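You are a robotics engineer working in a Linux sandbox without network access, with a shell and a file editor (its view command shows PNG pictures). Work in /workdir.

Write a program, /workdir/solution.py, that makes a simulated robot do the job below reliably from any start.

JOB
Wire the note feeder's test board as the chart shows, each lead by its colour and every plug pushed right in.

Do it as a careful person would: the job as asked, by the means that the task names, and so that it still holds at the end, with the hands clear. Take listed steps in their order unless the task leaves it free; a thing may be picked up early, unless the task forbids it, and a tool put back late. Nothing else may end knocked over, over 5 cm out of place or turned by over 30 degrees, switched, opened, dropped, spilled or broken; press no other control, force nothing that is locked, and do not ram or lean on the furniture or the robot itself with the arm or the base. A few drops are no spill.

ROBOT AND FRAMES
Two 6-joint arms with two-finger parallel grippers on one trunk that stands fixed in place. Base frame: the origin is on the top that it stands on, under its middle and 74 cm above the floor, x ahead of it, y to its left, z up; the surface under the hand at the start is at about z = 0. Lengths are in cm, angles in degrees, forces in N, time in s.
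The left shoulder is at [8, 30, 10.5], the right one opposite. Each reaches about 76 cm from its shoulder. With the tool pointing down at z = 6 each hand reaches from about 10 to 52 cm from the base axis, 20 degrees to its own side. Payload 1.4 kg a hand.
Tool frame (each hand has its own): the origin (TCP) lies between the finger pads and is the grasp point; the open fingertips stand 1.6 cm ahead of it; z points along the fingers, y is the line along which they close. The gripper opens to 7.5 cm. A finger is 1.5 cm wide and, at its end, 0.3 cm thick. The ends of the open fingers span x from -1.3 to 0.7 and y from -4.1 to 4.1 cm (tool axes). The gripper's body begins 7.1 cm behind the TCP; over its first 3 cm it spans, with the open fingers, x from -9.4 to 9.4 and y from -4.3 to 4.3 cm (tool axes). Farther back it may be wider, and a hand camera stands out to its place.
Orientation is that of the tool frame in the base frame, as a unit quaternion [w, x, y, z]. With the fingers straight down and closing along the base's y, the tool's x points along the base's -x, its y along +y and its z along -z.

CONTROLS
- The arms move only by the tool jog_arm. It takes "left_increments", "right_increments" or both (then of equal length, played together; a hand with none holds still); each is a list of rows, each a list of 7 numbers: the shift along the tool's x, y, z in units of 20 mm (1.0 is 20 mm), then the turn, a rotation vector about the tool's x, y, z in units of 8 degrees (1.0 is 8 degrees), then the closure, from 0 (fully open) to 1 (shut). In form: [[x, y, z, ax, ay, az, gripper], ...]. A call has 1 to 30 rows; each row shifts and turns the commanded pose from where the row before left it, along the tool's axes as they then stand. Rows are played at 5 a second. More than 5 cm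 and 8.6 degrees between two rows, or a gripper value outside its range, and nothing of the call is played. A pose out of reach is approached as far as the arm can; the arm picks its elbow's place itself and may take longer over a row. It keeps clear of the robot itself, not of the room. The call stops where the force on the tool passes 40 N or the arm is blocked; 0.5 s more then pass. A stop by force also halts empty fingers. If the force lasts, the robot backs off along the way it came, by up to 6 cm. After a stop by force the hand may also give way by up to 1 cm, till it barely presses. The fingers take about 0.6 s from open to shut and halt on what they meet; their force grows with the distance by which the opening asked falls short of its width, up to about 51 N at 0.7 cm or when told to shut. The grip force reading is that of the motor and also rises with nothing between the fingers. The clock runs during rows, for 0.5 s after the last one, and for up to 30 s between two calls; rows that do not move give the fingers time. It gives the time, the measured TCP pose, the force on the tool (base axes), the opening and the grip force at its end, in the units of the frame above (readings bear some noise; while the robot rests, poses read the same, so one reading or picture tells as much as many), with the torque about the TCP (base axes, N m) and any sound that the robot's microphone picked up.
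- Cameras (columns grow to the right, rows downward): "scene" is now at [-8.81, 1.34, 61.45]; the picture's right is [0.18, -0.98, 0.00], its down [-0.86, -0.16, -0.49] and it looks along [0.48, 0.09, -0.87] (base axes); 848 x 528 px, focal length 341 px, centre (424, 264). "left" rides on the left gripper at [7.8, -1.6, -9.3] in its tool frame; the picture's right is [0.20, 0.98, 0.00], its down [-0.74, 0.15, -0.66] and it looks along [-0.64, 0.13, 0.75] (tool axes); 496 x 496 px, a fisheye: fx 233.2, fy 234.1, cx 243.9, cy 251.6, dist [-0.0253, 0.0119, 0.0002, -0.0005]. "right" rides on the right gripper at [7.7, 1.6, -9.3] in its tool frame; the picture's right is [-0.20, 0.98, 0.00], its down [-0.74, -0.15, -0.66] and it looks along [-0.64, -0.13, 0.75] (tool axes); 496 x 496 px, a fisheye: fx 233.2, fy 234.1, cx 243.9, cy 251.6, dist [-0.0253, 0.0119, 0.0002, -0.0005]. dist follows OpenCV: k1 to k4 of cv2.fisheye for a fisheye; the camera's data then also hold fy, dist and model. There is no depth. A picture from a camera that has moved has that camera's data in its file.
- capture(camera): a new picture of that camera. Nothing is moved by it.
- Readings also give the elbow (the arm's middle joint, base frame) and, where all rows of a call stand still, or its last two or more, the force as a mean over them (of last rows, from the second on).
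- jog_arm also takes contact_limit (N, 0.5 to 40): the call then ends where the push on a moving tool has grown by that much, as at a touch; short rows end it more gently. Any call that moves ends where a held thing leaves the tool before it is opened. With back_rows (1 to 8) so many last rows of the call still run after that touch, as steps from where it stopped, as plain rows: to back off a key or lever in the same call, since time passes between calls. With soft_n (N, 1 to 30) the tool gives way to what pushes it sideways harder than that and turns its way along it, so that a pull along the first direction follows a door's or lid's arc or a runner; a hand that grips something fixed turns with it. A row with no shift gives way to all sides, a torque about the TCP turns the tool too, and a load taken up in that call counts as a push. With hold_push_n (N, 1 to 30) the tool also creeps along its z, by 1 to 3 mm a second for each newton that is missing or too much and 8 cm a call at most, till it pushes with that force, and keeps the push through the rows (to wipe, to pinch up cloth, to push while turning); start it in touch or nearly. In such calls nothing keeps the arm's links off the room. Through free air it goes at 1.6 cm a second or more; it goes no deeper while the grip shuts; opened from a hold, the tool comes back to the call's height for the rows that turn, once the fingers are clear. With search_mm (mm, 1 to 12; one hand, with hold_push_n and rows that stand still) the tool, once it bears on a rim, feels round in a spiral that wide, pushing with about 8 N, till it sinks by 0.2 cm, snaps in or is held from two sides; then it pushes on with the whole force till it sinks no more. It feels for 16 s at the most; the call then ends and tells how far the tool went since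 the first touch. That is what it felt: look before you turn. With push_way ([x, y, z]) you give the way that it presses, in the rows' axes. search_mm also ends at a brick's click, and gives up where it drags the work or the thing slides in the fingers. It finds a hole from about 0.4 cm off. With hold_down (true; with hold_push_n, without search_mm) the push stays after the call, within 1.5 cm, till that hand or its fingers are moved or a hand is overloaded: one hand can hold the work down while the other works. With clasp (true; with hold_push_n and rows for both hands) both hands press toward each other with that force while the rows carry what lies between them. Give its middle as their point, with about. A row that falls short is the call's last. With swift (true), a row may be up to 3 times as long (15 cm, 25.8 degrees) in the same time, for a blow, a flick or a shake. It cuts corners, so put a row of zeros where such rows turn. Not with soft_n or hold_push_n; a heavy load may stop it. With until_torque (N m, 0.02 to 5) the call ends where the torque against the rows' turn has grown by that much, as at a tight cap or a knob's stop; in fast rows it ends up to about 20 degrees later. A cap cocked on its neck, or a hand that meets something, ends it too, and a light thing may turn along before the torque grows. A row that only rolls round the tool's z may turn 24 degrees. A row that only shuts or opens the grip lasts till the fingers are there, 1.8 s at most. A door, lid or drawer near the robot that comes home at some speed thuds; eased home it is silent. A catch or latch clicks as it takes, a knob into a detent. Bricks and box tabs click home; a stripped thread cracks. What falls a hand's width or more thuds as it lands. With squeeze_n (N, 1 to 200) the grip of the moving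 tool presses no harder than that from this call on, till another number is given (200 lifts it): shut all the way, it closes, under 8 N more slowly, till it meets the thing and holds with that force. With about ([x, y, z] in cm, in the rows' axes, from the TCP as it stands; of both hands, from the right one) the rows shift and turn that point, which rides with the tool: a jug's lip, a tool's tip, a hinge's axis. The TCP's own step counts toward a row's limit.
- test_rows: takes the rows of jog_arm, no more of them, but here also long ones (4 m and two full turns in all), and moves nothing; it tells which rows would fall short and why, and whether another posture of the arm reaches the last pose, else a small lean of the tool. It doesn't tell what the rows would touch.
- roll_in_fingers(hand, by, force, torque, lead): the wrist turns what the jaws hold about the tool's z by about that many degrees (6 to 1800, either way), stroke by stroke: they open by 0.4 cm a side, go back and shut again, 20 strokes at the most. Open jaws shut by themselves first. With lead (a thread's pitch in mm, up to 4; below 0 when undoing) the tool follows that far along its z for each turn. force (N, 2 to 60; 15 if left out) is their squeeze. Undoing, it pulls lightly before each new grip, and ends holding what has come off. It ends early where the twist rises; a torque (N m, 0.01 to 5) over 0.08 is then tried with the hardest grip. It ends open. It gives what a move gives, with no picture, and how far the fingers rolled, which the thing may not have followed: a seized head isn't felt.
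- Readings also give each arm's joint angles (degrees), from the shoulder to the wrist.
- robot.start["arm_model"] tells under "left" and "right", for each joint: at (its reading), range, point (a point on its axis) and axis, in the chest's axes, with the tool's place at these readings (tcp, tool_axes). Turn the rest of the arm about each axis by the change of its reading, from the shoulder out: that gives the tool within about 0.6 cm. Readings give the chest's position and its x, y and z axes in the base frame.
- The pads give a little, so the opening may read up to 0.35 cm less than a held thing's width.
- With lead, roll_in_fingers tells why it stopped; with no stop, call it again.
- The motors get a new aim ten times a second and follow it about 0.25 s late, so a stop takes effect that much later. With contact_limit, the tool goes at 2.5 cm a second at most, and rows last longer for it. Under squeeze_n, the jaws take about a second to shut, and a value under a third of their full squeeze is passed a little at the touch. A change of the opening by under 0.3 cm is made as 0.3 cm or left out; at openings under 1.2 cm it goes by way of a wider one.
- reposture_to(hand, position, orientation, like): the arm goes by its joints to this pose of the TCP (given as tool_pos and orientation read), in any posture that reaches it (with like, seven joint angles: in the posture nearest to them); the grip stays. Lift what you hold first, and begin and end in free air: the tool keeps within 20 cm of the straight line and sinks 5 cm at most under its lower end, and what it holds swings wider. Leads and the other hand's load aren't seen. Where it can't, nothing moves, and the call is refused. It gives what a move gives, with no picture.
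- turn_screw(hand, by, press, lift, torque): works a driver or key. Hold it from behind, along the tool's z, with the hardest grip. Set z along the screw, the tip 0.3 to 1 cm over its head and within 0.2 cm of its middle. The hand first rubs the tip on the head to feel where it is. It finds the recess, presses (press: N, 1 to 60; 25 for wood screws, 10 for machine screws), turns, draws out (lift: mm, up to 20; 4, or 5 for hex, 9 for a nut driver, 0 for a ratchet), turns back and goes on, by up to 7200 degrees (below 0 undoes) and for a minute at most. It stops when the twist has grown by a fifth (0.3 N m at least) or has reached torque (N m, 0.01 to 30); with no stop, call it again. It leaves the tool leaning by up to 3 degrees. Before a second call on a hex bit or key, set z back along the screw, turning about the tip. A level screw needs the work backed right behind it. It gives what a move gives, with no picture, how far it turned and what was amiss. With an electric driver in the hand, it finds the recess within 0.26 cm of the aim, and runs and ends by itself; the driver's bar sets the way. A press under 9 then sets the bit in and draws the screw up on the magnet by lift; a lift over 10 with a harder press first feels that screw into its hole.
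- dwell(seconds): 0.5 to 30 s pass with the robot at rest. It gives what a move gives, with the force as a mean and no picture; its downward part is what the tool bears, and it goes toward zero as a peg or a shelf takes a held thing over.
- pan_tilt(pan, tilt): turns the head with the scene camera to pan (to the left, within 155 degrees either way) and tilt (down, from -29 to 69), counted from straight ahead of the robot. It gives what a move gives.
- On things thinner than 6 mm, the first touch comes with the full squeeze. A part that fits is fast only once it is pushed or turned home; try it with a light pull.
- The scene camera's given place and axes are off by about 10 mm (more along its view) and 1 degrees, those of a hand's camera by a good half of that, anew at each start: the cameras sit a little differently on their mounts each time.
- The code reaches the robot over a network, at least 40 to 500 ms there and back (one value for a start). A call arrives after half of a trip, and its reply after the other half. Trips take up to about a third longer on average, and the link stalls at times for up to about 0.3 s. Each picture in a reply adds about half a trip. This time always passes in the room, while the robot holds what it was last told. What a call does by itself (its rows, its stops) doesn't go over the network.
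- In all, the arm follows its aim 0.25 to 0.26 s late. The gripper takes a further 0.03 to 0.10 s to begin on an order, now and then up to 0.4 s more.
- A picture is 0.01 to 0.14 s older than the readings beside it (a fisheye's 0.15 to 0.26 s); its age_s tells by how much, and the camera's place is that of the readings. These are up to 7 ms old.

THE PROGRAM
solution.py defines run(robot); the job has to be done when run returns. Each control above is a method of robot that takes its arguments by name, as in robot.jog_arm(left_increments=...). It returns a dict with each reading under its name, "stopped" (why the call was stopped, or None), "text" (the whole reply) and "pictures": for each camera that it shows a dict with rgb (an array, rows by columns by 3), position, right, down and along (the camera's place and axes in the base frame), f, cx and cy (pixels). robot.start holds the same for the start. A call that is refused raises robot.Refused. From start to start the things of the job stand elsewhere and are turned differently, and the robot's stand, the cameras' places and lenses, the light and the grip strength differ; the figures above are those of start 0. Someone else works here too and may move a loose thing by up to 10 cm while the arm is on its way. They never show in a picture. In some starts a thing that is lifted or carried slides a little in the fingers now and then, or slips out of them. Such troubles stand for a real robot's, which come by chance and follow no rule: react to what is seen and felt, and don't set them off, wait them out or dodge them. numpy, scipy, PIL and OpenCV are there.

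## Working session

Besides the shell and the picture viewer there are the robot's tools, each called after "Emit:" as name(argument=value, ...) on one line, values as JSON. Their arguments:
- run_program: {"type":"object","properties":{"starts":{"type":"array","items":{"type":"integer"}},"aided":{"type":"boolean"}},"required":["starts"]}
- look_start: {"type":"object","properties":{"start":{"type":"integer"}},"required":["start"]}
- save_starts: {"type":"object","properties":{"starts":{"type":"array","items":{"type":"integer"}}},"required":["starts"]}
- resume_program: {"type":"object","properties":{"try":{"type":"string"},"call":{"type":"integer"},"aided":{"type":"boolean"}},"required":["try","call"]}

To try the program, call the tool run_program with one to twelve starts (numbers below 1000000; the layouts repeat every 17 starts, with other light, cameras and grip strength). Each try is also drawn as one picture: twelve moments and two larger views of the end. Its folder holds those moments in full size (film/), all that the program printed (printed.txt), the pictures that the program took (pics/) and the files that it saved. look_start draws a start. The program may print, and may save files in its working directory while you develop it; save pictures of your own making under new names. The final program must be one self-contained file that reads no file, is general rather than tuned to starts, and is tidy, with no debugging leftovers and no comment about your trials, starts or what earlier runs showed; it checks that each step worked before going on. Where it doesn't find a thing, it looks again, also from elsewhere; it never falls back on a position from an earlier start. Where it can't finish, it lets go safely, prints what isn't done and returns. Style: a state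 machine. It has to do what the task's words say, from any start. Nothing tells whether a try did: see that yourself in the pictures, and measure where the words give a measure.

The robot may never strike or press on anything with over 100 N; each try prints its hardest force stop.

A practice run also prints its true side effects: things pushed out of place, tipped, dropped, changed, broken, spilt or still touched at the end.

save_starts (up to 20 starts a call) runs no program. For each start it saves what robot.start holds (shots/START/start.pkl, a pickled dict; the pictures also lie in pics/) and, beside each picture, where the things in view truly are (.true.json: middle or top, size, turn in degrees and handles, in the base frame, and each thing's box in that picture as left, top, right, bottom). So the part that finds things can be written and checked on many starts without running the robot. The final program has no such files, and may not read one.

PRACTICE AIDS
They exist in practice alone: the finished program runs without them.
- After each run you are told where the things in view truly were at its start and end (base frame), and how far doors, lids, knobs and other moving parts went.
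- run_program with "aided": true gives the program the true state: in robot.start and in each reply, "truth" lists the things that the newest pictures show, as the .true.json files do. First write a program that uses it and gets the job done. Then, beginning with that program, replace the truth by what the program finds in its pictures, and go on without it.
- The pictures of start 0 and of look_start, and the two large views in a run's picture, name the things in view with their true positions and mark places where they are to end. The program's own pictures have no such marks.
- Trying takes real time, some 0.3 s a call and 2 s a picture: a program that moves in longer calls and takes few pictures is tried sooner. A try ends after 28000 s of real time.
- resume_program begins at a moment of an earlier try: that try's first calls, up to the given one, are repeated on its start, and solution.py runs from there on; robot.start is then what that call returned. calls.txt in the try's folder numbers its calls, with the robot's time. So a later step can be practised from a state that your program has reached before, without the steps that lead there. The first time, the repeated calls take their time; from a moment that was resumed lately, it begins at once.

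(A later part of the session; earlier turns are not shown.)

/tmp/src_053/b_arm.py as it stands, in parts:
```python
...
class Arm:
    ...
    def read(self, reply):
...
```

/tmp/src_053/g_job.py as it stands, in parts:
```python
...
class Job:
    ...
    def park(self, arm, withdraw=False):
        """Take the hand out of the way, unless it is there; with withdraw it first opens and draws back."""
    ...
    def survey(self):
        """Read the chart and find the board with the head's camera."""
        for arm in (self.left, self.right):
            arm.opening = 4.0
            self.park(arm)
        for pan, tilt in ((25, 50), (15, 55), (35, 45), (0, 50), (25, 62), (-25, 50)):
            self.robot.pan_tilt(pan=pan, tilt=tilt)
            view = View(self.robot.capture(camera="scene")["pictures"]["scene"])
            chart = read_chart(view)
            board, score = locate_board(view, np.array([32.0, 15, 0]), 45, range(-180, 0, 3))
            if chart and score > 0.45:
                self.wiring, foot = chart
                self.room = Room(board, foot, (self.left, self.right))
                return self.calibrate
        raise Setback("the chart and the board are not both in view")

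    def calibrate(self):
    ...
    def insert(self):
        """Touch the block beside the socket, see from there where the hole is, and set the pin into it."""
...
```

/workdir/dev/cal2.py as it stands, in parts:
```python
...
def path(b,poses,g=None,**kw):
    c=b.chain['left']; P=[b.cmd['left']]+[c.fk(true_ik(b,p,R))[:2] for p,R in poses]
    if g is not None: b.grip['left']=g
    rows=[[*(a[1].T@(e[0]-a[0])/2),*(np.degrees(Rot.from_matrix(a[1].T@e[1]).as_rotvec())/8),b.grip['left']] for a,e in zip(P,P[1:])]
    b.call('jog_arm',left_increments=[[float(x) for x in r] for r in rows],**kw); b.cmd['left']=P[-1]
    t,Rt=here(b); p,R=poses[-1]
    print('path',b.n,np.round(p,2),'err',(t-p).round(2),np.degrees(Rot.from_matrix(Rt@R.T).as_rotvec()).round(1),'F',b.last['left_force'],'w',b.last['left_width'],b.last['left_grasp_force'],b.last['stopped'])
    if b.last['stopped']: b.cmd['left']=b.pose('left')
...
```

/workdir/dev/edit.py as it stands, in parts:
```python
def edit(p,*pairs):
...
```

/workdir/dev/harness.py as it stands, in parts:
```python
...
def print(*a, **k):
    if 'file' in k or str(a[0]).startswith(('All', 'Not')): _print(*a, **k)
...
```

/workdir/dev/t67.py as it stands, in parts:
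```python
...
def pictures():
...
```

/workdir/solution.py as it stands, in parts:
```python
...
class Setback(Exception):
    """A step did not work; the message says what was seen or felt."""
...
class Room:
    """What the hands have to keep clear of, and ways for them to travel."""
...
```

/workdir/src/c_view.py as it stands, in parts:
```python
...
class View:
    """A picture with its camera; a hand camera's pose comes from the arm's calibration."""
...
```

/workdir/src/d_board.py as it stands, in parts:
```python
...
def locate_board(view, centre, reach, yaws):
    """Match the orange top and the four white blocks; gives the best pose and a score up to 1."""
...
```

View /tmp/m.png

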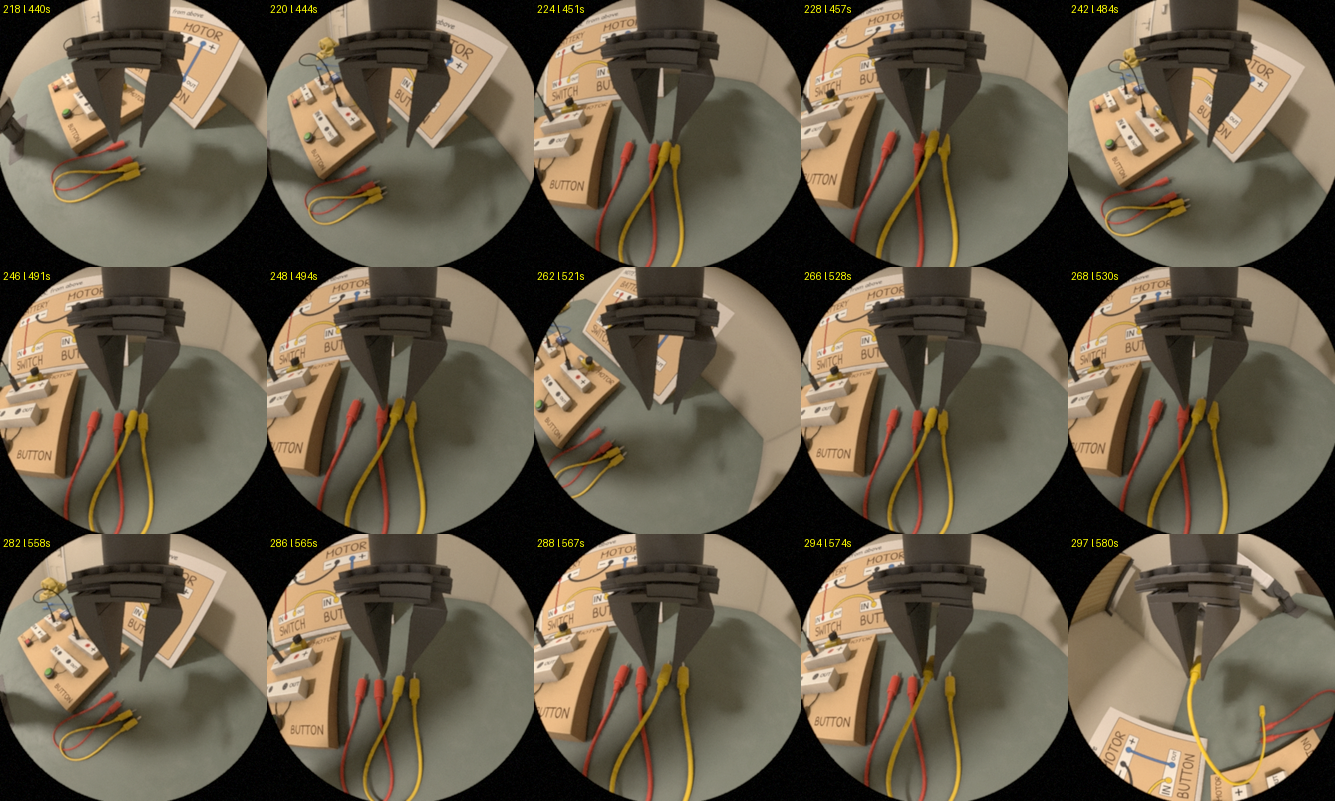

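```bash
cd /workdir; cat > dev/t72.py <<'E'
exec(open('/workdir/dev/t67.py').read().split("if __name__")[0])
R={}
for k,(s,n,p) in enumerate(pictures()):
    if k%2 and s!='532': continue
    rgb=p['rgb']; ref=None
    for tag,g in (('plain',(1,1,1)),('bright',(1.3,1.3,1.3)),('dark',(.55,.55,.55)),('warm',(1.1,1,.88)),('cool',(.9,1,1.12))):
        p['rgb']=np.uint8(np.clip(rgb*np.array(g),0,255)); b,sc=locate_board(View(p),np.array([32.0,15,0]),45,range(-180,0,3))
        ref=ref or b; R.setdefault(tag,[]).append((round(sc,2),s,n,round(math.dist(b.centre,ref.centre),1)))
for t in R: print(t,sorted(R[t])[:5],'median',np.median([r[0] for r in R[t]]),'max shift',max(r[3] for r in R[t]))
E
time python3 dev/t72.py
```

```text
plain [(0.41, '527', '009', 0.0), (0.42, '527', '005', 0.0), (0.53, '539', '005', 0.0), (0.54, '537', '005', 0.0), (0.55, '510', '005', 0.0)] median 0.65 max shift 0.0
bright [(0.26, '527', '009', 2.7), (0.27, '527', '005', 2.7), (0.35, '504', '005', 0.3), (0.38, '532', '015', 0.4), (0.39, '217', '005', 0.3)] median 0.505 max shift 2.7
dark [(0.43, '527', '005', 0.0), (0.43, '527', '009', 0.3), (0.55, '537', '005', 0.0), (0.55, '539', '005', 0.0), (0.57, '409', '005', 0.0)] median 0.67 max shift 0.3
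warm [(0.35, '527', '005', 0.0), (0.35, '527', '009', 0.3), (0.4, '404', '007', 0.0), (0.4, '539', '005', 0.0), (0.41, '504', '005', 0.0)] median 0.53 max shift 0.4
cool [(0.45, '527', '009', 0.0), (0.46, '527', '005', 0.0), (0.55, '539', '005', 0.0), (0.56, '510', '005', 0.0), (0.56, '537', '005', 0.0)] median 0.685 max shift 0.4
real	2m48.773s
user	2m47.133s
sys	0m2.042s
```

```bash
cd /workdir; python3 - <<'E'
import sys
sys.path.insert(0,'/workdir/dev'); from edit import edit
edit('g_job.py',('''        """Read the chart and find the board with the head's camera."""
        for arm in (self.left, self.right):
            arm.opening = 4.0
            self.park(arm)
''','''        """Read the chart and find the board with the head's camera, which turns till it has a good view."""
        for arm in (self.left, self.right):
            arm.opening = 4.0
            self.park(arm)
        best = 0.2
'''),('''            if chart and score > 0.45:
                self.wiring, foot = chart
                self.room = Room(board, foot, (self.left, self.right))
                return self.calibrate
        raise Setback("the chart and the board are not both in view")
''','''            if chart and score > best:
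                best, (self.wiring, foot) = score, chart
                self.room = Room(board, foot, (self.left, self.right))
            if best > 0.45:
                break
        if self.room is None:
            raise Setback("the chart and the board are not both seen")
        return self.calibrate
'''))
E
bash dev/build.sh clean; python3 dev/lint.py; awk 'length>120' solution.py | wc -l; diff /tmp/sol_054.py solution.py; cp solution.py /tmp/sol_055.py; md5sum solution.py
```

```text
0
496,497c496,497
<         logs = self.logs()[:, self.clear() > 0]
<         logs = logs[:, (logs[0] > 4) & (logs[2] > -0.05)]
---
>         logs = self.logs()[:, (self.clear() > 0) & (self.rgb.max(2) < 245)]
>         logs = logs[:, (logs[0] > min(4, np.median(logs[0]) - 0.4)) & (logs[2] > -0.05)]
745a746,758
> def panels(view):
>     """The corners, clockwise from the top left, of each large four-sided frame that is dark in blue light."""
>     level, _, gb = view.logs()
>     blue = level - gb
>     for width, depth in itertools.product((2, 4), (0.03, 0.06, 0.015)):
>         dark = np.uint8(blue < cv2.GaussianBlur(blue, (0, 0), width) - depth)
>         for hull in map(cv2.convexHull, cv2.findContours(dark, cv2.RETR_LIST, cv2.CHAIN_APPROX_SIMPLE)[0]):
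>             corners = np.float32(cv2.approxPolyDP(hull, 0.02 * cv2.arcLength(hull, True), True)[:, 0])
>             if len(corners) == 4 and cv2.contourArea(corners) > max(4000, 0.94 * cv2.contourArea(hull)):
>                 corners = corners if cv2.contourArea(corners, True) > 0 else corners[::-1]
>                 yield np.roll(corners, -corners.sum(1).argmin(), 0)
> 
> 
748c761
<     level, rg, gb = view.logs()
---
>     level = view.logs()[0]
750,768c763,774
<     for warmth in np.arange(0.3, 0.75, 0.05):
<         for outline in cv2.findContours(np.uint8(rg + gb > warmth), cv2.RETR_LIST, cv2.CHAIN_APPROX_SIMPLE)[0]:
<             hull = cv2.convexHull(outline)
<             panel = np.float32(cv2.approxPolyDP(hull, 0.02 * cv2.arcLength(hull, True), True)[:, 0])
<             if len(panel) != 4 or cv2.contourArea(outline) < max(4000, 0.9 * cv2.contourArea(panel)):
<                 continue
<             panel = panel if cv2.contourArea(panel, True) > 0 else panel[::-1]
<             panel = np.roll(panel, -panel.sum(1).argmin(), 0)
<             to_picture = cv2.getPerspectiveTransform(np.float32([(0, 0), (1, 0), (1, 1), (0, 1)]), panel)
<             wiring = {colour: [] for colour in COLOURS}
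<             for name, (x, y) in zip(SOCKETS, cv2.perspectiveTransform(discs, to_picture)[0].round().astype(int)):
<                 shares = {colour: view.hue(colour)[y, x] for colour in COLOURS if colour != "black"}
<                 around = level[max(0, y - 8):y + 9, max(0, x - 8):x + 9]
<                 shares["black"] = 0.5 * (level[y, x] < np.median(around) - 0.5)
<                 if max(shares.values()) >= 0.5:
<                     wiring[max(shares, key=shares.get)].append(name)
<             if all(len(ends) == 2 for ends in wiring.values()):
<                 right, left = view.hit(panel[2:], 1.4)
<                 return wiring, Board(*(left + right)[:2] / 2, yaw_of(right - left))
---
>     for panel in panels(view):
>         to_picture = cv2.getPerspectiveTransform(np.float32([(0, 0), (1, 0), (1, 1), (0, 1)]), panel)
>         wiring = {colour: [] for colour in COLOURS}
>         for name, (x, y) in zip(SOCKETS, cv2.perspectiveTransform(discs, to_picture)[0].round().astype(int)):
>             shares = {colour: view.hue(colour)[y, x] for colour in COLOURS if colour != "black"}
>             around = level[max(0, y - 8):y + 9, max(0, x - 8):x + 9]
>             shares["black"] = 0.25 * (level[y, x] < np.median(around) - 0.4)
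>             if max(shares.values()) >= 0.25:
>                 wiring[max(shares, key=shares.get)].append(name)
>         if all(len(ends) == 2 for ends in wiring.values()):
>             right, left = view.hit(panel[2:], 1.65)
>             return wiring, Board(*(left + right)[:2] / 2, yaw_of(right - left))
1309c1315
<         """Read the chart and find the board with the head's camera."""
---
>         """Read the chart and find the board with the head's camera, which turns till it has a good view."""
1312a1319
>         best = 0.2
1318,1319c1325,1326
<             if chart and score > 0.45:
<                 self.wiring, foot = chart
---
>             if chart and score > best:
>                 best, (self.wiring, foot) = score, chart
1321,1322c1328,1332
<                 return self.calibrate
<         raise Setback("the chart and the board are not both in view")
---
>             if best > 0.45:
>                 break
>         if self.room is None:
>             raise Setback("the chart and the board are not both seen")
>         return self.calibrate
8d5560b8f3c419d7c31be22bca9c9b74  solution.py
```

Emit:
run_program(starts=[668,673,678,614,681,622,652,633,672,615,629,611], aided=false)

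```text
start 668: the program ran to its end; ended at 1506 s after 699 calls; force stops 0; side effects: none; picture: runs/061_start668/film.png
truly, at the start (base frame, cm): red lead middle [23.9, 8.1, 0.3]; red plug middle [33.6, 7.9, 0.6], turned 66.0 degrees; red plug middle [32.7, 4.0, 0.6], turned -92.0 degrees; yellow lead middle [22.9, -1.4, 0.3]; yellow plug middle [32.5, 0.5, 0.6], turned 80.0 degrees; yellow plug middle [32.5, -3.5, 0.6], turned -88.0 degrees; blue lead middle [38.8, 49.7, 0.3]; blue plug middle [34.4, 58.5, 0.6], turned 175.0 degrees; blue plug middle [38.3, 59.3, 0.6], turned 19.0 degrees; black lead middle [22.3, -6.4, 0.3]; black plug middle [31.3, -10.0, 0.6], turned 52.0 degrees; black plug middle [29.1, -13.4, 0.6], turned -109.0 degrees; wiring chart middle [53.9, 30.0, 13.3], turned -95.0 degrees; test board middle [24.9, 32.5, 3.1], turned -94.0 degrees
truly, at the end (base frame, cm): red lead middle [30.0, 42.0, 10.1]; red plug middle [22.1, 43.8, 5.8], turned 18.0 degrees; red plug middle [28.0, 43.5, 5.8], turned -19.0 degrees; yellow lead middle [25.8, 32.9, 11.5]; yellow plug middle [21.9, 39.8, 5.8], turned 151.0 degrees; yellow plug middle [21.2, 25.8, 5.8], turned -110.0 degrees; blue lead middle [24.8, 23.9, 13.5]; blue plug middle [27.0, 21.5, 5.8], turned 6.0 degrees; blue plug middle [21.0, 21.9, 5.8], turned -58.0 degrees; black lead middle [23.6, 32.8, 11.4]; black plug middle [27.2, 25.5, 5.8], turned 78.0 degrees; black plug middle [27.9, 39.5, 5.8], turned 96.0 degrees; test board middle [24.5, 32.7, 3.0], turned -93.0 degrees; wiring chart middle [53.9, 30.0, 13.3], turned -95.0 degrees; yellow t-shirt middle [41.6, 87.8, 3.2], its own corners (two of the hem, then the upper outer ends) [[42.0, 79.9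, 0.1], [41.2, 87.1, 0.1], [51.4, 92.7, 0.1], [33.9, 82.3, 0.1]], the middle of its top edge [43.8, 96.2, 0.5], 20% lying open
find: no loose yellow plug is to be seen
All eight plugs are in.

start 673: the program ran to its end; ended at 1168 s after 688 calls; force stops 1, the hardest at 47 N; side effects: none; picture: runs/061_start673/film.png
truly, at the start (base frame, cm): red lead middle [27.9, 5.3, 0.3]; red plug middle [37.5, 7.3, 0.6], turned 81.0 degrees; red plug middle [37.5, 3.3, 0.6], turned -80.0 degrees; yellow lead middle [27.9, -1.5, 0.3]; yellow plug middle [37.5, 0.5, 0.6], turned 81.0 degrees; yellow plug middle [37.5, -3.5, 0.6], turned -80.0 degrees; blue lead middle [33.7, 52.0, 0.3]; blue plug middle [33.8, 61.8, 0.6], turned 135.0 degrees; blue plug middle [37.7, 61.0, 0.6], turned 22.0 degrees; black lead middle [20.0, -9.2, 0.3]; black plug middle [29.1, -5.7, 0.6], turned 90.0 degrees; black plug middle [29.7, -9.6, 0.6], turned -71.0 degrees; test board middle [31.9, 29.7, 3.1], turned -104.0 degrees; wiring chart middle [59.2, 27.1, 13.3], turned -90.0 degrees
truly, at the end (base frame, cm): red lead middle [39.5, 38.6, 11.1]; red plug middle [31.7, 41.2, 5.8], turned 31.0 degrees; red plug middle [37.5, 39.8, 5.8], turned -22.0 degrees; yellow lead middle [29.9, 30.8, 14.5]; yellow plug middle [27.4, 23.7, 5.8], turned 64.0 degrees; yellow plug middle [30.7, 37.3, 5.8], turned 39.0 degrees; blue lead middle [30.5, 22.5, 11.9]; blue plug middle [32.2, 18.4, 5.8], turned -13.0 degrees; blue plug middle [26.4, 19.9, 5.8], turned -96.0 degrees; black lead middle [34.4, 29.7, 13.9]; black plug middle [33.2, 22.3, 5.8], turned 118.0 degrees; black plug middle [36.6, 35.9, 5.8], turned 61.0 degrees; test board middle [32.0, 29.8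, 3.0], turned -104.0 degrees; yellow t-shirt middle [46.6, 87.8, 3.2], its own corners (two of the hem, then the upper outer ends) [[47.0, 79.9, 0.1], [46.2, 87.1, 0.1], [56.4, 92.7, 0.1], [38.9, 82.3, 0.1]], the middle of its top edge [48.8, 96.2, 0.5], 20% lying open
All eight plugs are in.

start 678: the program ran to its end; ended at 2824 s after 1512 calls; force stops 0; side effects: none; picture: runs/061_start678/film.png
truly, at the start (base frame, cm): red lead middle [24.1, 9.3, 0.3]; red plug middle [33.8, 10.3, 0.6], turned 73.0 degrees; red plug middle [33.4, 6.3, 0.6], turned -85.0 degrees; yellow lead middle [24.4, -2.6, 0.3]; yellow plug middle [33.3, 1.2, 0.6], turned 83.0 degrees; yellow plug middle [34.1, -2.8, 0.6], turned -174.0 degrees; blue lead middle [42.7, 57.7, 0.3]; blue plug middle [36.3, 65.0, 0.6], turned -162.0 degrees; blue plug middle [39.7, 67.0, 0.6], turned 41.0 degrees; black lead middle [35.0, -3.1, 0.3]; black plug middle [41.9, 3.7, 0.6], turned 107.0 degrees; black plug middle [44.0, 0.3, 0.6], turned -44.0 degrees; test board middle [32.9, 32.3, 3.0], turned -82.0 degrees; wiring chart middle [59.8, 26.1, 13.3], turned -90.0 degrees
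truly, at the end (base frame, cm): red lead middle [32.9, 46.8, 12.9]; red plug middle [28.3, 42.7, 5.8], turned 50.0 degrees; red plug middle [34.3, 43.6, 5.8], turned 19.0 degrees; yellow lead middle [22.6, 35.4, 4.8]; yellow plug middle [28.9, 38.8, 5.8], turned -124.0 degrees; yellow plug middle [27.4, 25.8, 3.3], turned 61.0 degrees; blue lead middle [33.6, 23.3, 12.1]; blue plug middle [37.5, 21.9, 5.8], turned -14.0 degrees; blue plug middle [31.6, 21.0, 5.8], turned -86.0 degrees; black lead middle [30.5, 31.8, 9.3]; black plug middle [36.9, 25.8, 5.8], turned 74.0 degrees; black plug middle [34.8, 39.6, 5.8], turned 90.0 degrees; test board middle [32.9, 32.3, 3.0], turned -82.0 degrees; yellow t-shirt middle [46.6, 87.8, 3.2], its own corners (two of the hem, then the upper outer ends) [[47.0, 79.9, 0.1], [46.2, 87.1, 0.1], [56.4, 92.7, 0.1], [38.9, 82.3, 0.1]], the middle of its top edge [48.8, 96.2, 0.5], 20% lying open
regrasp: the left camera does not show the yellow plug where it was
regrasp: the left camera does not show the yellow plug where it was
fetch: there is no free spot to lay the plug down
find: no loose yellow plug is to be seen
find: no loose yellow plug is to be seen
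find: no loose yellow plug is to be seen
find: no loose yellow plug is to be seen
find: no loose yellow plug is to be seen
pick: neither hand can get at the yellow plug
find: no loose yellow plug is to be seen
find: no loose yellow plug is to be seen
find: no loose yellow plug is to be seen
find: no loose yellow plug is to be seen
find: no loose yellow plug is to be seen
find: no loose yellow plug is to be seen
pick: neither hand can get at the yellow plug
find: no loose yellow plug is to be seen
pick: neither hand can get at the yellow plug
find: no loose yellow plug is to be seen
find: no loose yellow plug is to be seen
pick: neither hand can get at the yellow plug
find: no loose yellow plug is to be seen
find: no loose yellow plug is to be seen
find: no loose yellow plug is to be seen
pick: neither hand can get at the yellow plug
find: no loose yellow plug is to be seen
find: no loose yellow plug is to be seen
find: no loose yellow plug is to be seen
pick: neither hand can get at the yellow plug
find: no loose yellow plug is to be seen
find: no loose yellow plug is to be seen
pick: neither hand can get at the yellow plug
pick: neither hand can get at the yellow plug
find: no loose yellow plug is to be seen
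find: no loose yellow plug is to be seen
fetch: there is no free spot to lay the plug down
pick: the left arm was stopped on its way
find: no loose yellow plug is to be seen
pick: neither hand can get at the yellow plug
find: no loose yellow plug is to be seen
pick: neither hand can get at the yellow plug
Not done: no plug has snapped home at BUTTON IN.

start 614: the program ran to its end; ended at 1206 s after 687 calls; force stops 0; side effects: none; picture: runs/061_start614/film.png
truly, at the start (base frame, cm): red lead middle [29.1, 7.1, 0.3]; red plug middle [38.8, 8.1, 0.6], turned 73.0 degrees; red plug middle [38.3, 4.1, 0.6], turned -85.0 degrees; yellow lead middle [27.2, -2.1, 0.3]; yellow plug middle [36.6, 0.6, 0.6], turned 83.0 degrees; yellow plug middle [36.9, -3.4, 0.6], turned -74.0 degrees; blue lead middle [41.1, 59.9, 0.3]; blue plug middle [43.9, 69.3, 0.6], turned 140.0 degrees; blue plug middle [47.4, 67.3, 0.6], turned -17.0 degrees; black lead middle [28.2, -12.6, 0.3]; black plug middle [37.1, -8.5, 0.6], turned 92.0 degrees; black plug middle [38.0, -12.4, 0.6], turned -65.0 degrees; test board middle [30.6, 32.2, 3.0], turned -97.0 degrees; wiring chart middle [59.9, 34.1, 13.3], turned -84.0 degrees
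truly, at the end (base frame, cm): red lead middle [36.2, 43.5, 12.7]; red plug middle [29.0, 43.5, 5.8], turned 12.0 degrees; red plug middle [34.9, 42.7, 5.8], turned -18.0 degrees; yellow lead middle [28.6, 32.8, 14.3]; yellow plug middle [26.8, 25.6, 5.8], turned 74.0 degrees; yellow plug middle [28.5, 39.5, 5.8], turned 50.0 degrees; blue lead middle [30.2, 24.1, 13.0]; blue plug middle [32.2, 20.9, 5.8], turned -40.0 degrees; blue plug middle [26.3, 21.6, 5.8], turned -94.0 degrees; black lead middle [32.3, 32.0, 13.9]; black plug middle [32.7, 24.9, 5.8], turned 100.0 degrees; black plug middle [34.4, 38.7, 5.8], turned 86.0 degrees; test board middle [30.6, 32.2, 3.0], turned -97.0 degrees; wiring chart middle [59.9, 34.1, 13.3], turned -84.0 degrees; yellow t-shirt middle [46.6, 87.8, 3.2], its own corners (two of the hem, then the upper outer ends) [[47.0, 79.9, 0.1], [46.2, 87.1, 0.1], [56.4, 92.7, 0.1], [38.9, 82.3, 0.1]], the middle of its top edge [48.8, 96.2, 0.5], 20% lying open
All eight plugs are in.

start 681: the program ran to its end; ended at 1387 s after 671 calls; force stops 0; side effects: none; picture: runs/061_start681/film.png
truly, at the start (base frame, cm): red lead middle [26.6, 7.7, 0.3]; red plug middle [36.5, 8.8, 0.6], turned 70.0 degrees; red plug middle [35.7, 5.9, 0.6], turned 29.0 degrees; yellow lead middle [28.1, -0.2, 0.3]; yellow plug middle [37.8, 1.1, 0.6], turned 85.0 degrees; yellow plug middle [37.5, -2.9, 0.6], turned -79.0 degrees; blue lead middle [30.8, 51.6, 0.3]; blue plug middle [33.5, 61.1, 0.6], turned 76.0 degrees; blue plug middle [37.0, 59.3, 0.6], turned 112.0 degrees; black lead middle [37.5, 2.2, 0.3]; black plug middle [47.4, 2.8, 0.6], turned 72.0 degrees; black plug middle [46.7, -1.1, 0.6], turned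 48.0 degrees; test board middle [29.1, 31.9, 3.1], turned -103.0 degrees; wiring chart middle [59.2, 28.7, 13.3], turned -88.0 degrees
truly, at the end (base frame, cm): red lead middle [36.7, 41.7, 11.8]; red plug middle [29.0, 43.3, 5.8], turned 12.0 degrees; red plug middle [34.8, 41.9, 5.8], turned -31.0 degrees; yellow lead middle [31.1, 32.1, 11.2]; yellow plug middle [24.8, 25.8, 5.8], turned 60.0 degrees; yellow plug middle [28.1, 39.4, 5.8], turned -11.0 degrees; blue lead middle [27.4, 25.4, 11.5]; blue plug middle [29.7, 20.5, 5.8], turned 9.0 degrees; blue plug middle [23.9, 21.9, 5.8], turned -71.0 degrees; black lead middle [32.6, 31.3, 14.2]; black plug middle [30.7, 24.4, 5.8], turned 92.0 degrees; black plug middle [33.9, 38.0, 5.8], turned 37.0 degrees; test board middle [29.4, 31.9, 3.0], turned -103.0 degrees; wiring chart middle [59.2, 28.7, 13.3], turned -88.0 degrees; yellow t-shirt middle [46.6, 87.8, 3.2], its own corners (two of the hem, then the upper outer ends) [[47.0, 79.9, 0.1], [46.2, 87.1, 0.1], [56.4, 92.7, 0.1], [38.9, 82.3, 0.1]], the middle of its top edge [48.8, 96.2, 0.5], 20% lying open
All eight plugs are in.

start 622: the program ran to its end; ended at 1116 s after 687 calls; force stops 0; side effects: none; picture: runs/061_start622/film.png
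truly, at the start (base frame, cm): red lead middle [27.9, 5.3, 0.3]; red plug middle [37.5, 7.3, 0.6], turned 81.0 degrees; red plug middle [37.5, 3.3, 0.6], turned -80.0 degrees; yellow lead middle [27.9, -1.5, 0.3]; yellow plug middle [37.5, 0.5, 0.6], turned 81.0 degrees; yellow plug middle [37.5, -3.5, 0.6], turned -80.0 degrees; blue lead middle [33.7, 52.0, 0.3]; blue plug middle [33.8, 61.8, 0.6], turned 135.0 degrees; blue plug middle [37.7, 61.0, 0.6], turned 22.0 degrees; black lead middle [20.0, -9.2, 0.3]; black plug middle [29.1, -5.7, 0.6], turned 90.0 degrees; black plug middle [29.7, -9.6, 0.6], turned -71.0 degrees; test board middle [31.9, 29.7, 3.1], turned -104.0 degrees; wiring chart middle [59.2, 27.1, 13.3], turned -90.0 degrees
truly, at the end (base frame, cm): red lead middle [38.1, 41.0, 13.5]; red plug middle [31.7, 41.2, 5.8], turned 32.0 degrees; red plug middle [37.5, 39.7, 5.8], turned -24.0 degrees; yellow lead middle [29.5, 30.7, 14.4]; yellow plug middle [27.4, 23.7, 5.8], turned 69.0 degrees; yellow plug middle [30.7, 37.3, 5.8], turned 47.0 degrees; blue lead middle [29.9, 21.9, 11.7]; blue plug middle [32.2, 18.4, 5.8], turned -15.0 degrees; blue plug middle [26.4, 19.8, 5.8], turned -94.0 degrees; black lead middle [34.6, 29.8, 13.9]; black plug middle [33.2, 22.3, 5.8], turned 117.0 degrees; black plug middle [36.6, 35.8, 5.8], turned 60.0 degrees; test board middle [32.0, 29.8, 3.0], turned -104.0 degrees; yellow t-shirt middle [46.6, 87.8, 3.2], its own corners (two of the hem, then the upper outer ends) [[47.0, 79.9, 0.1], [46.2, 87.1, 0.1], [56.4, 92.7, 0.1], [38.9, 82.3, 0.1]], the middle of its top edge [48.8, 96.2, 0.5], 20% lying open
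All eight plugs are in.

start 652: the program ran to its end; ended at 1127 s after 680 calls; force stops 0; side effects: none; picture: runs/061_start652/film.png
truly, at the start (base frame, cm): red lead middle [28.3, 4.3, 0.3]; red plug middle [37.1, 8.5, 0.6], turned 94.0 degrees; red plug middle [38.1, 4.6, 0.6], turned -64.0 degrees; yellow lead middle [29.9, -2.0, 0.3]; yellow plug middle [39.2, 0.8, 0.6], turned 84.0 degrees; yellow plug middle [39.5, -3.2, 0.6], turned -75.0 degrees; blue lead middle [40.2, 61.8, 0.3]; blue plug middle [37.6, 71.2, 0.6], turned 173.0 degrees; blue plug middle [41.6, 71.4, 0.6], turned 15.0 degrees; black lead middle [26.6, -9.7, 0.3]; black plug middle [36.2, -8.3, 0.6], turned 76.0 degrees; black plug middle [36.0, -12.3, 0.6], turned -83.0 degrees; test board middle [30.5, 31.1, 3.0], turned -85.0 degrees; wiring chart middle [60.2, 29.9, 13.3], turned -85.0 degrees
truly, at the end (base frame, cm): red lead middle [33.1, 44.0, 12.9]; red plug middle [26.4, 41.8, 5.8], turned 26.0 degrees; red plug middle [32.4, 42.3, 5.8], turned -9.0 degrees; yellow lead middle [29.0, 31.4, 14.5]; yellow plug middle [28.1, 23.8, 5.8], turned 76.0 degrees; yellow plug middle [26.8, 37.8, 5.8], turned 59.0 degrees; blue lead middle [31.1, 22.7, 12.0]; blue plug middle [34.5, 20.4, 5.8], turned 9.0 degrees; blue plug middle [28.5, 19.9, 5.8], turned -93.0 degrees; black lead middle [32.1, 31.0, 12.3]; black plug middle [32.8, 38.3, 5.8], turned 88.0 degrees; black plug middle [34.1, 24.4, 5.8], turned -105.0 degrees; test board middle [30.5, 31.1, 3.0], turned -85.0 degrees; yellow t-shirt middle [46.6, 87.8, 3.2], its own corners (two of the hem, then the upper outer ends) [[47.0, 79.9, 0.1], [46.2, 87.1, 0.1], [56.4, 92.7, 0.1], [38.9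, 82.3, 0.1]], the middle of its top edge [48.8, 96.2, 0.5], 20% lying open; wiring chart middle [60.2, 29.9, 13.3], turned -85.0 degrees
All eight plugs are in.

start 633: the program ran to its end; ended at 1191 s after 686 calls; force stops 0; side effects: none; picture: runs/061_start633/film.png
truly, at the start (base frame, cm): red lead middle [26.3, 6.3, 0.3]; red plug middle [36.0, 7.5, 0.6], turned 74.0 degrees; red plug middle [35.7, 3.5, 0.6], turned -84.0 degrees; yellow lead middle [28.2, -1.7, 0.3]; yellow plug middle [37.7, 0.5, 0.6], turned 80.0 degrees; yellow plug middle [37.8, -3.5, 0.6], turned -78.0 degrees; blue lead middle [48.4, 62.1, 0.3]; blue plug middle [41.4, 68.9, 0.6], turned -157.0 degrees; blue plug middle [44.7, 71.1, 0.6], turned 46.0 degrees; black lead middle [34.5, -10.3, 0.3]; black plug middle [43.8, -7.3, 0.6], turned 85.0 degrees; black plug middle [44.2, -11.3, 0.6], turned -72.0 degrees; test board middle [31.4, 31.5, 3.0], turned -97.0 degrees; wiring chart middle [59.5, 27.5, 13.3], turned -84.0 degrees
truly, at the end (base frame, cm): red lead middle [35.8, 43.7, 13.5]; red plug middle [29.8, 42.8, 5.8], turned 18.0 degrees; red plug middle [35.7, 42.0, 5.8], turned -19.0 degrees; yellow lead middle [27.0, 31.1, 12.8]; yellow plug middle [29.3, 38.8, 5.8], turned 50.0 degrees; yellow plug middle [27.6, 24.9, 5.8], turned -96.0 degrees; blue lead middle [30.0, 23.7, 11.5]; blue plug middle [33.1, 20.2, 5.8], turned -38.0 degrees; blue plug middle [27.2, 20.9, 5.8], turned -96.0 degrees; black lead middle [32.8, 31.5, 12.2]; black plug middle [35.2, 38.0, 5.8], turned 68.0 degrees; black plug middle [33.6, 24.2, 5.8], turned -78.0 degrees; test board middle [31.4, 31.5, 3.0], turned -97.0 degrees; wiring chart middle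 [59.5, 27.5, 13.3], turned -84.0 degrees; yellow t-shirt middle [46.6, 87.8, 3.2], its own corners (two of the hem, then the upper outer ends) [[47.0, 79.9, 0.1], [46.2, 87.1, 0.1], [56.4, 92.7, 0.1], [38.9, 82.3, 0.1]], the middle of its top edge [48.8, 96.2, 0.5], 20% lying open
All eight plugs are in.

start 672: the program ran to its end; ended at 1138 s after 664 calls; force stops 0; side effects: none; picture: runs/061_start672/film.png
truly, at the start (base frame, cm): red lead middle [28.0, 6.3, 0.3]; red plug middle [37.4, 8.8, 0.6], turned 82.0 degrees; red plug middle [37.6, 4.8, 0.6], turned -76.0 degrees; yellow lead middle [28.7, -0.8, 0.3]; yellow plug middle [38.2, 1.4, 0.6], turned 80.0 degrees; yellow plug middle [38.2, -2.6, 0.6], turned -78.0 degrees; blue lead middle [48.7, 60.8, 0.3]; blue plug middle [41.9, 67.7, 0.6], turned -158.0 degrees; blue plug middle [45.2, 69.9, 0.6], turned 44.0 degrees; black lead middle [38.4, -8.4, 0.3]; black plug middle [47.7, -5.6, 0.6], turned 84.0 degrees; black plug middle [48.0, -9.5, 0.6], turned -74.0 degrees; test board middle [30.5, 30.3, 3.0], turned -94.0 degrees; wiring chart middle [61.4, 28.0, 13.3], turned -91.0 degrees
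truly, at the end (base frame, cm): red lead middle [34.1, 43.7, 13.1]; red plug middle [28.3, 41.5, 5.8], turned 17.0 degrees; red plug middle [34.3, 41.0, 5.8], turned -17.0 degrees; yellow lead middle [28.1, 31.0, 14.5]; yellow plug middle [27.0, 23.6, 5.8], turned 63.0 degrees; yellow plug middle [28.0, 37.5, 5.8], turned 47.0 degrees; blue lead middle [29.5, 22.0, 12.2]; blue plug middle [32.7, 19.1, 5.9], turned -40.0 degrees; blue plug middle [26.7, 19.6, 5.8], turned -106.0 degrees; black lead middle [32.5, 30.3, 14.3]; black plug middle [33.0, 23.1, 5.8], turned 78.0 degrees; black plug middle [34.0, 37.0, 5.8], turned 58.0 degrees; test board middle [30.5, 30.3, 3.0], turned -94.0 degrees; yellow t-shirt middle [46.6, 87.8, 3.2], its own corners (two of the hem, then the upper outer ends) [[47.0, 79.9, 0.1], [46.2, 87.1, 0.1], [56.4, 92.7, 0.1], [38.9, 82.3, 0.1]], the middle of its top edge [48.8, 96.2, 0.5], 20% lying open
All eight plugs are in.

start 615: the program ran to its end; ended at 1382 s after 656 calls; force stops 0; side effects: none; picture: runs/061_start615/film.png
truly, at the start (base frame, cm): red lead middle [26.6, 5.8, 0.3]; red plug middle [35.9, 8.9, 0.6], turned 85.0 degrees; red plug middle [36.4, 4.9, 0.6], turned -79.0 degrees; yellow lead middle [26.8, 0.5, 0.3]; yellow plug middle [36.6, 1.0, 0.6], turned 78.0 degrees; yellow plug middle [35.9, -3.0, 0.6], turned -90.0 degrees; blue lead middle [40.7, 55.1, 0.3]; blue plug middle [41.2, 64.9, 0.6], turned 158.0 degrees; blue plug middle [45.1, 63.9, 0.6], turned 3.0 degrees; black lead middle [38.0, -10.7, 0.3]; black plug middle [44.7, -3.6, 0.6], turned 114.0 degrees; black plug middle [47.0, -6.8, 0.6], turned -43.0 degrees; test board middle [30.9, 32.2, 3.1], turned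 -88.0 degrees; wiring chart middle [61.3, 26.3, 13.3], turned -90.0 degrees
truly, at the end (base frame, cm): red lead middle [33.2, 45.4, 13.5]; red plug middle [27.7, 43.1, 5.8], turned 22.0 degrees; red plug middle [33.7, 43.3, 5.8], turned -10.0 degrees; yellow lead middle [28.0, 32.5, 14.6]; yellow plug middle [28.2, 25.1, 5.8], turned 74.0 degrees; yellow plug middle [27.8, 39.1, 5.8], turned 56.0 degrees; blue lead middle [31.1, 24.1, 12.8]; blue plug middle [34.3, 21.3, 5.8], turned 8.0 degrees; blue plug middle [28.4, 21.1, 5.8], turned -105.0 degrees; black lead middle [32.8, 32.4, 14.2]; black plug middle [34.2, 25.3, 5.8], turned 83.0 degrees; black plug middle [33.8, 39.3, 5.8], turned 61.0 degrees; test board middle [31.0, 32.2, 3.0], turned -88.0 degrees; yellow t-shirt middle [46.6, 87.8, 3.2], its own corners (two of the hem, then the upper outer ends) [[47.0, 79.9, 0.1], [46.2, 87.1, 0.1], [56.4, 92.7, 0.1], [38.9, 82.3, 0.1]], the middle of its top edge [48.8, 96.2, 0.5], 20% lying open
All eight plugs are in.

start 629: the program ran to its end; ended at 1361 s after 668 calls; force stops 0; side effects: none; picture: runs/061_start629/film.png
truly, at the start (base frame, cm): red lead middle [20.0, -0.1, 0.3]; red plug middle [28.6, 4.3, 0.6], turned 99.0 degrees; red plug middle [29.8, 0.5, 0.6], turned 79.0 degrees; yellow lead middle [24.0, -5.8, 0.3]; yellow plug middle [33.4, -3.3, 0.6], turned 76.0 degrees; yellow plug middle [33.5, -7.3, 0.6], turned -80.0 degrees; blue lead middle [38.6, 50.1, 0.3]; blue plug middle [38.3, 59.9, 0.6], turned 156.0 degrees; blue plug middle [42.3, 59.1, 0.6], turned -2.0 degrees; black lead middle [18.3, -19.7, 0.3]; black plug middle [25.5, -13.2, 0.6], turned 109.0 degrees; black plug middle [27.6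, -16.6, 0.6], turned -48.0 degrees; wiring chart middle [54.0, 24.4, 13.3], turned -91.0 degrees; test board middle [24.2, 28.9, 3.0], turned -91.0 degrees
truly, at the end (base frame, cm): red lead middle [29.0, 37.9, 9.0]; red plug middle [21.5, 40.0, 5.8], turned 24.0 degrees; red plug middle [27.5, 39.9, 5.8], turned -20.0 degrees; yellow lead middle [25.4, 28.9, 12.7]; yellow plug middle [21.1, 22.0, 5.8], turned 40.0 degrees; yellow plug middle [21.4, 36.0, 5.8], turned -43.0 degrees; blue lead middle [25.1, 20.6, 12.9]; blue plug middle [27.0, 17.8, 5.8], turned -3.0 degrees; blue plug middle [21.0, 18.0, 5.8], turned -101.0 degrees; black lead middle [26.2, 29.0, 13.9]; black plug middle [27.1, 21.9, 5.8], turned 109.0 degrees; black plug middle [27.4, 35.8, 5.8], turned 50.0 degrees; test board middle [24.2, 28.9, 3.0], turned -91.0 degrees; yellow t-shirt middle [41.6, 82.8, 3.2], its own corners (two of the hem, then the upper outer ends) [[42.0, 74.9, 0.1], [41.2, 82.1, 0.1], [51.4, 87.7, 0.1], [33.9, 77.3, 0.1]], the middle of its top edge [43.8, 91.2, 0.5], 20% lying open; wiring chart middle [54.0, 24.4, 13.3], turned -91.0 degrees
All eight plugs are in.

start 611: the program ran to its end; ended at 1297 s after 664 calls; force stops 0; side effects: none; picture: runs/061_start611/film.png
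truly, at the start (base frame, cm): red lead middle [23.3, 5.6, 0.3]; red plug middle [32.6, 8.5, 0.6], turned 85.0 degrees; red plug middle [33.0, 4.5, 0.6], turned -75.0 degrees; yellow lead middle [27.9, -1.5, 0.3]; yellow plug middle [37.5, 0.5, 0.6], turned 86.0 degrees; yellow plug middle [37.5, -3.5, 0.6], turned -79.0 degrees; blue lead middle [38.7, 53.1, 0.3]; blue plug middle [43.1, 61.9, 0.6], turned 108.0 degrees; blue plug middle [46.3, 59.4, 0.6], turned 63.0 degrees; black lead middle [36.9, 0.6, 0.3]; black plug middle [46.4, 2.8, 0.6], turned -84.0 degrees; black plug middle [46.5, -1.2, 0.6], turned -86.0 degrees; test board middle [30.8, 33.4, 3.1], turned -92.0 degrees; wiring chart middle [59.2, 31.0, 13.3], turned -88.0 degrees
truly, at the end (base frame, cm): red lead middle [36.3, 42.4, 10.0]; red plug middle [28.4, 44.5, 5.8], turned 29.0 degrees; red plug middle [34.3, 44.2, 5.8], turned -19.0 degrees; yellow lead middle [28.2, 34.1, 14.5]; yellow plug middle [27.6, 26.5, 5.8], turned 74.0 degrees; yellow plug middle [28.2, 40.5, 5.8], turned 50.0 degrees; blue lead middle [30.8, 24.5, 12.3]; blue plug middle [33.5, 22.3, 5.8], turned -1.0 degrees; blue plug middle [27.5, 22.5, 5.8], turned -70.0 degrees; black lead middle [31.0, 32.5, 11.3]; black plug middle [33.6, 26.3, 5.8], turned 94.0 degrees; black plug middle [34.2, 40.2, 5.8], turned 105.0 degrees; test board middle [30.9, 33.4, 3.0], turned -92.0 degrees; wiring chart middle [59.2, 31.0, 13.3], turned -88.0 degrees; yellow t-shirt middle [46.6, 87.8, 3.2], its own corners (two of the hem, then the upper outer ends) [[47.0, 79.9, 0.1], [46.2, 87.1, 0.1], [56.4, 92.7, 0.1], [38.9, 82.3, 0.1]], the middle of its top edge [48.8, 96.2, 0.5], 20% lying open
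All eight plugs are in.
```

```bash
cd /workdir; python3 dev/pc.py 061_start678 290-420 -l | head -3; python3 dev/pc.py 061_start678 300-400 -c 5 -s 0.54 -g 1
```

```text
300@505l 302@509l 306@516l 309@518l 315@524l 319@532l 323@541r 326@544r 334@557l 338@561l 347@574l 361@597l 363@601l 365@604l 367@608l 369@613l 371@617l 373@623l 375@629l 377@635l 379@640l 386@652l 388@655l 390@659l 392@664l 394@669l 396@672l 398@678l 400@683l 402@687l 404@692l 406@698l 413@714l 415@718l 417@723l 419@726l
300@505l 302@509l 306@516l 309@518l 315@524l 319@532l 323@541r 326@544r 334@557l 338@561l 347@574l 361@597l 363@601l 365@604l 367@608l 369@613l 371@617l 373@623l 375@629l 377@635l 379@640l 386@652l 388@655l 390@659l 392@664l 394@669l 396@672l 398@678l 400@683l
```

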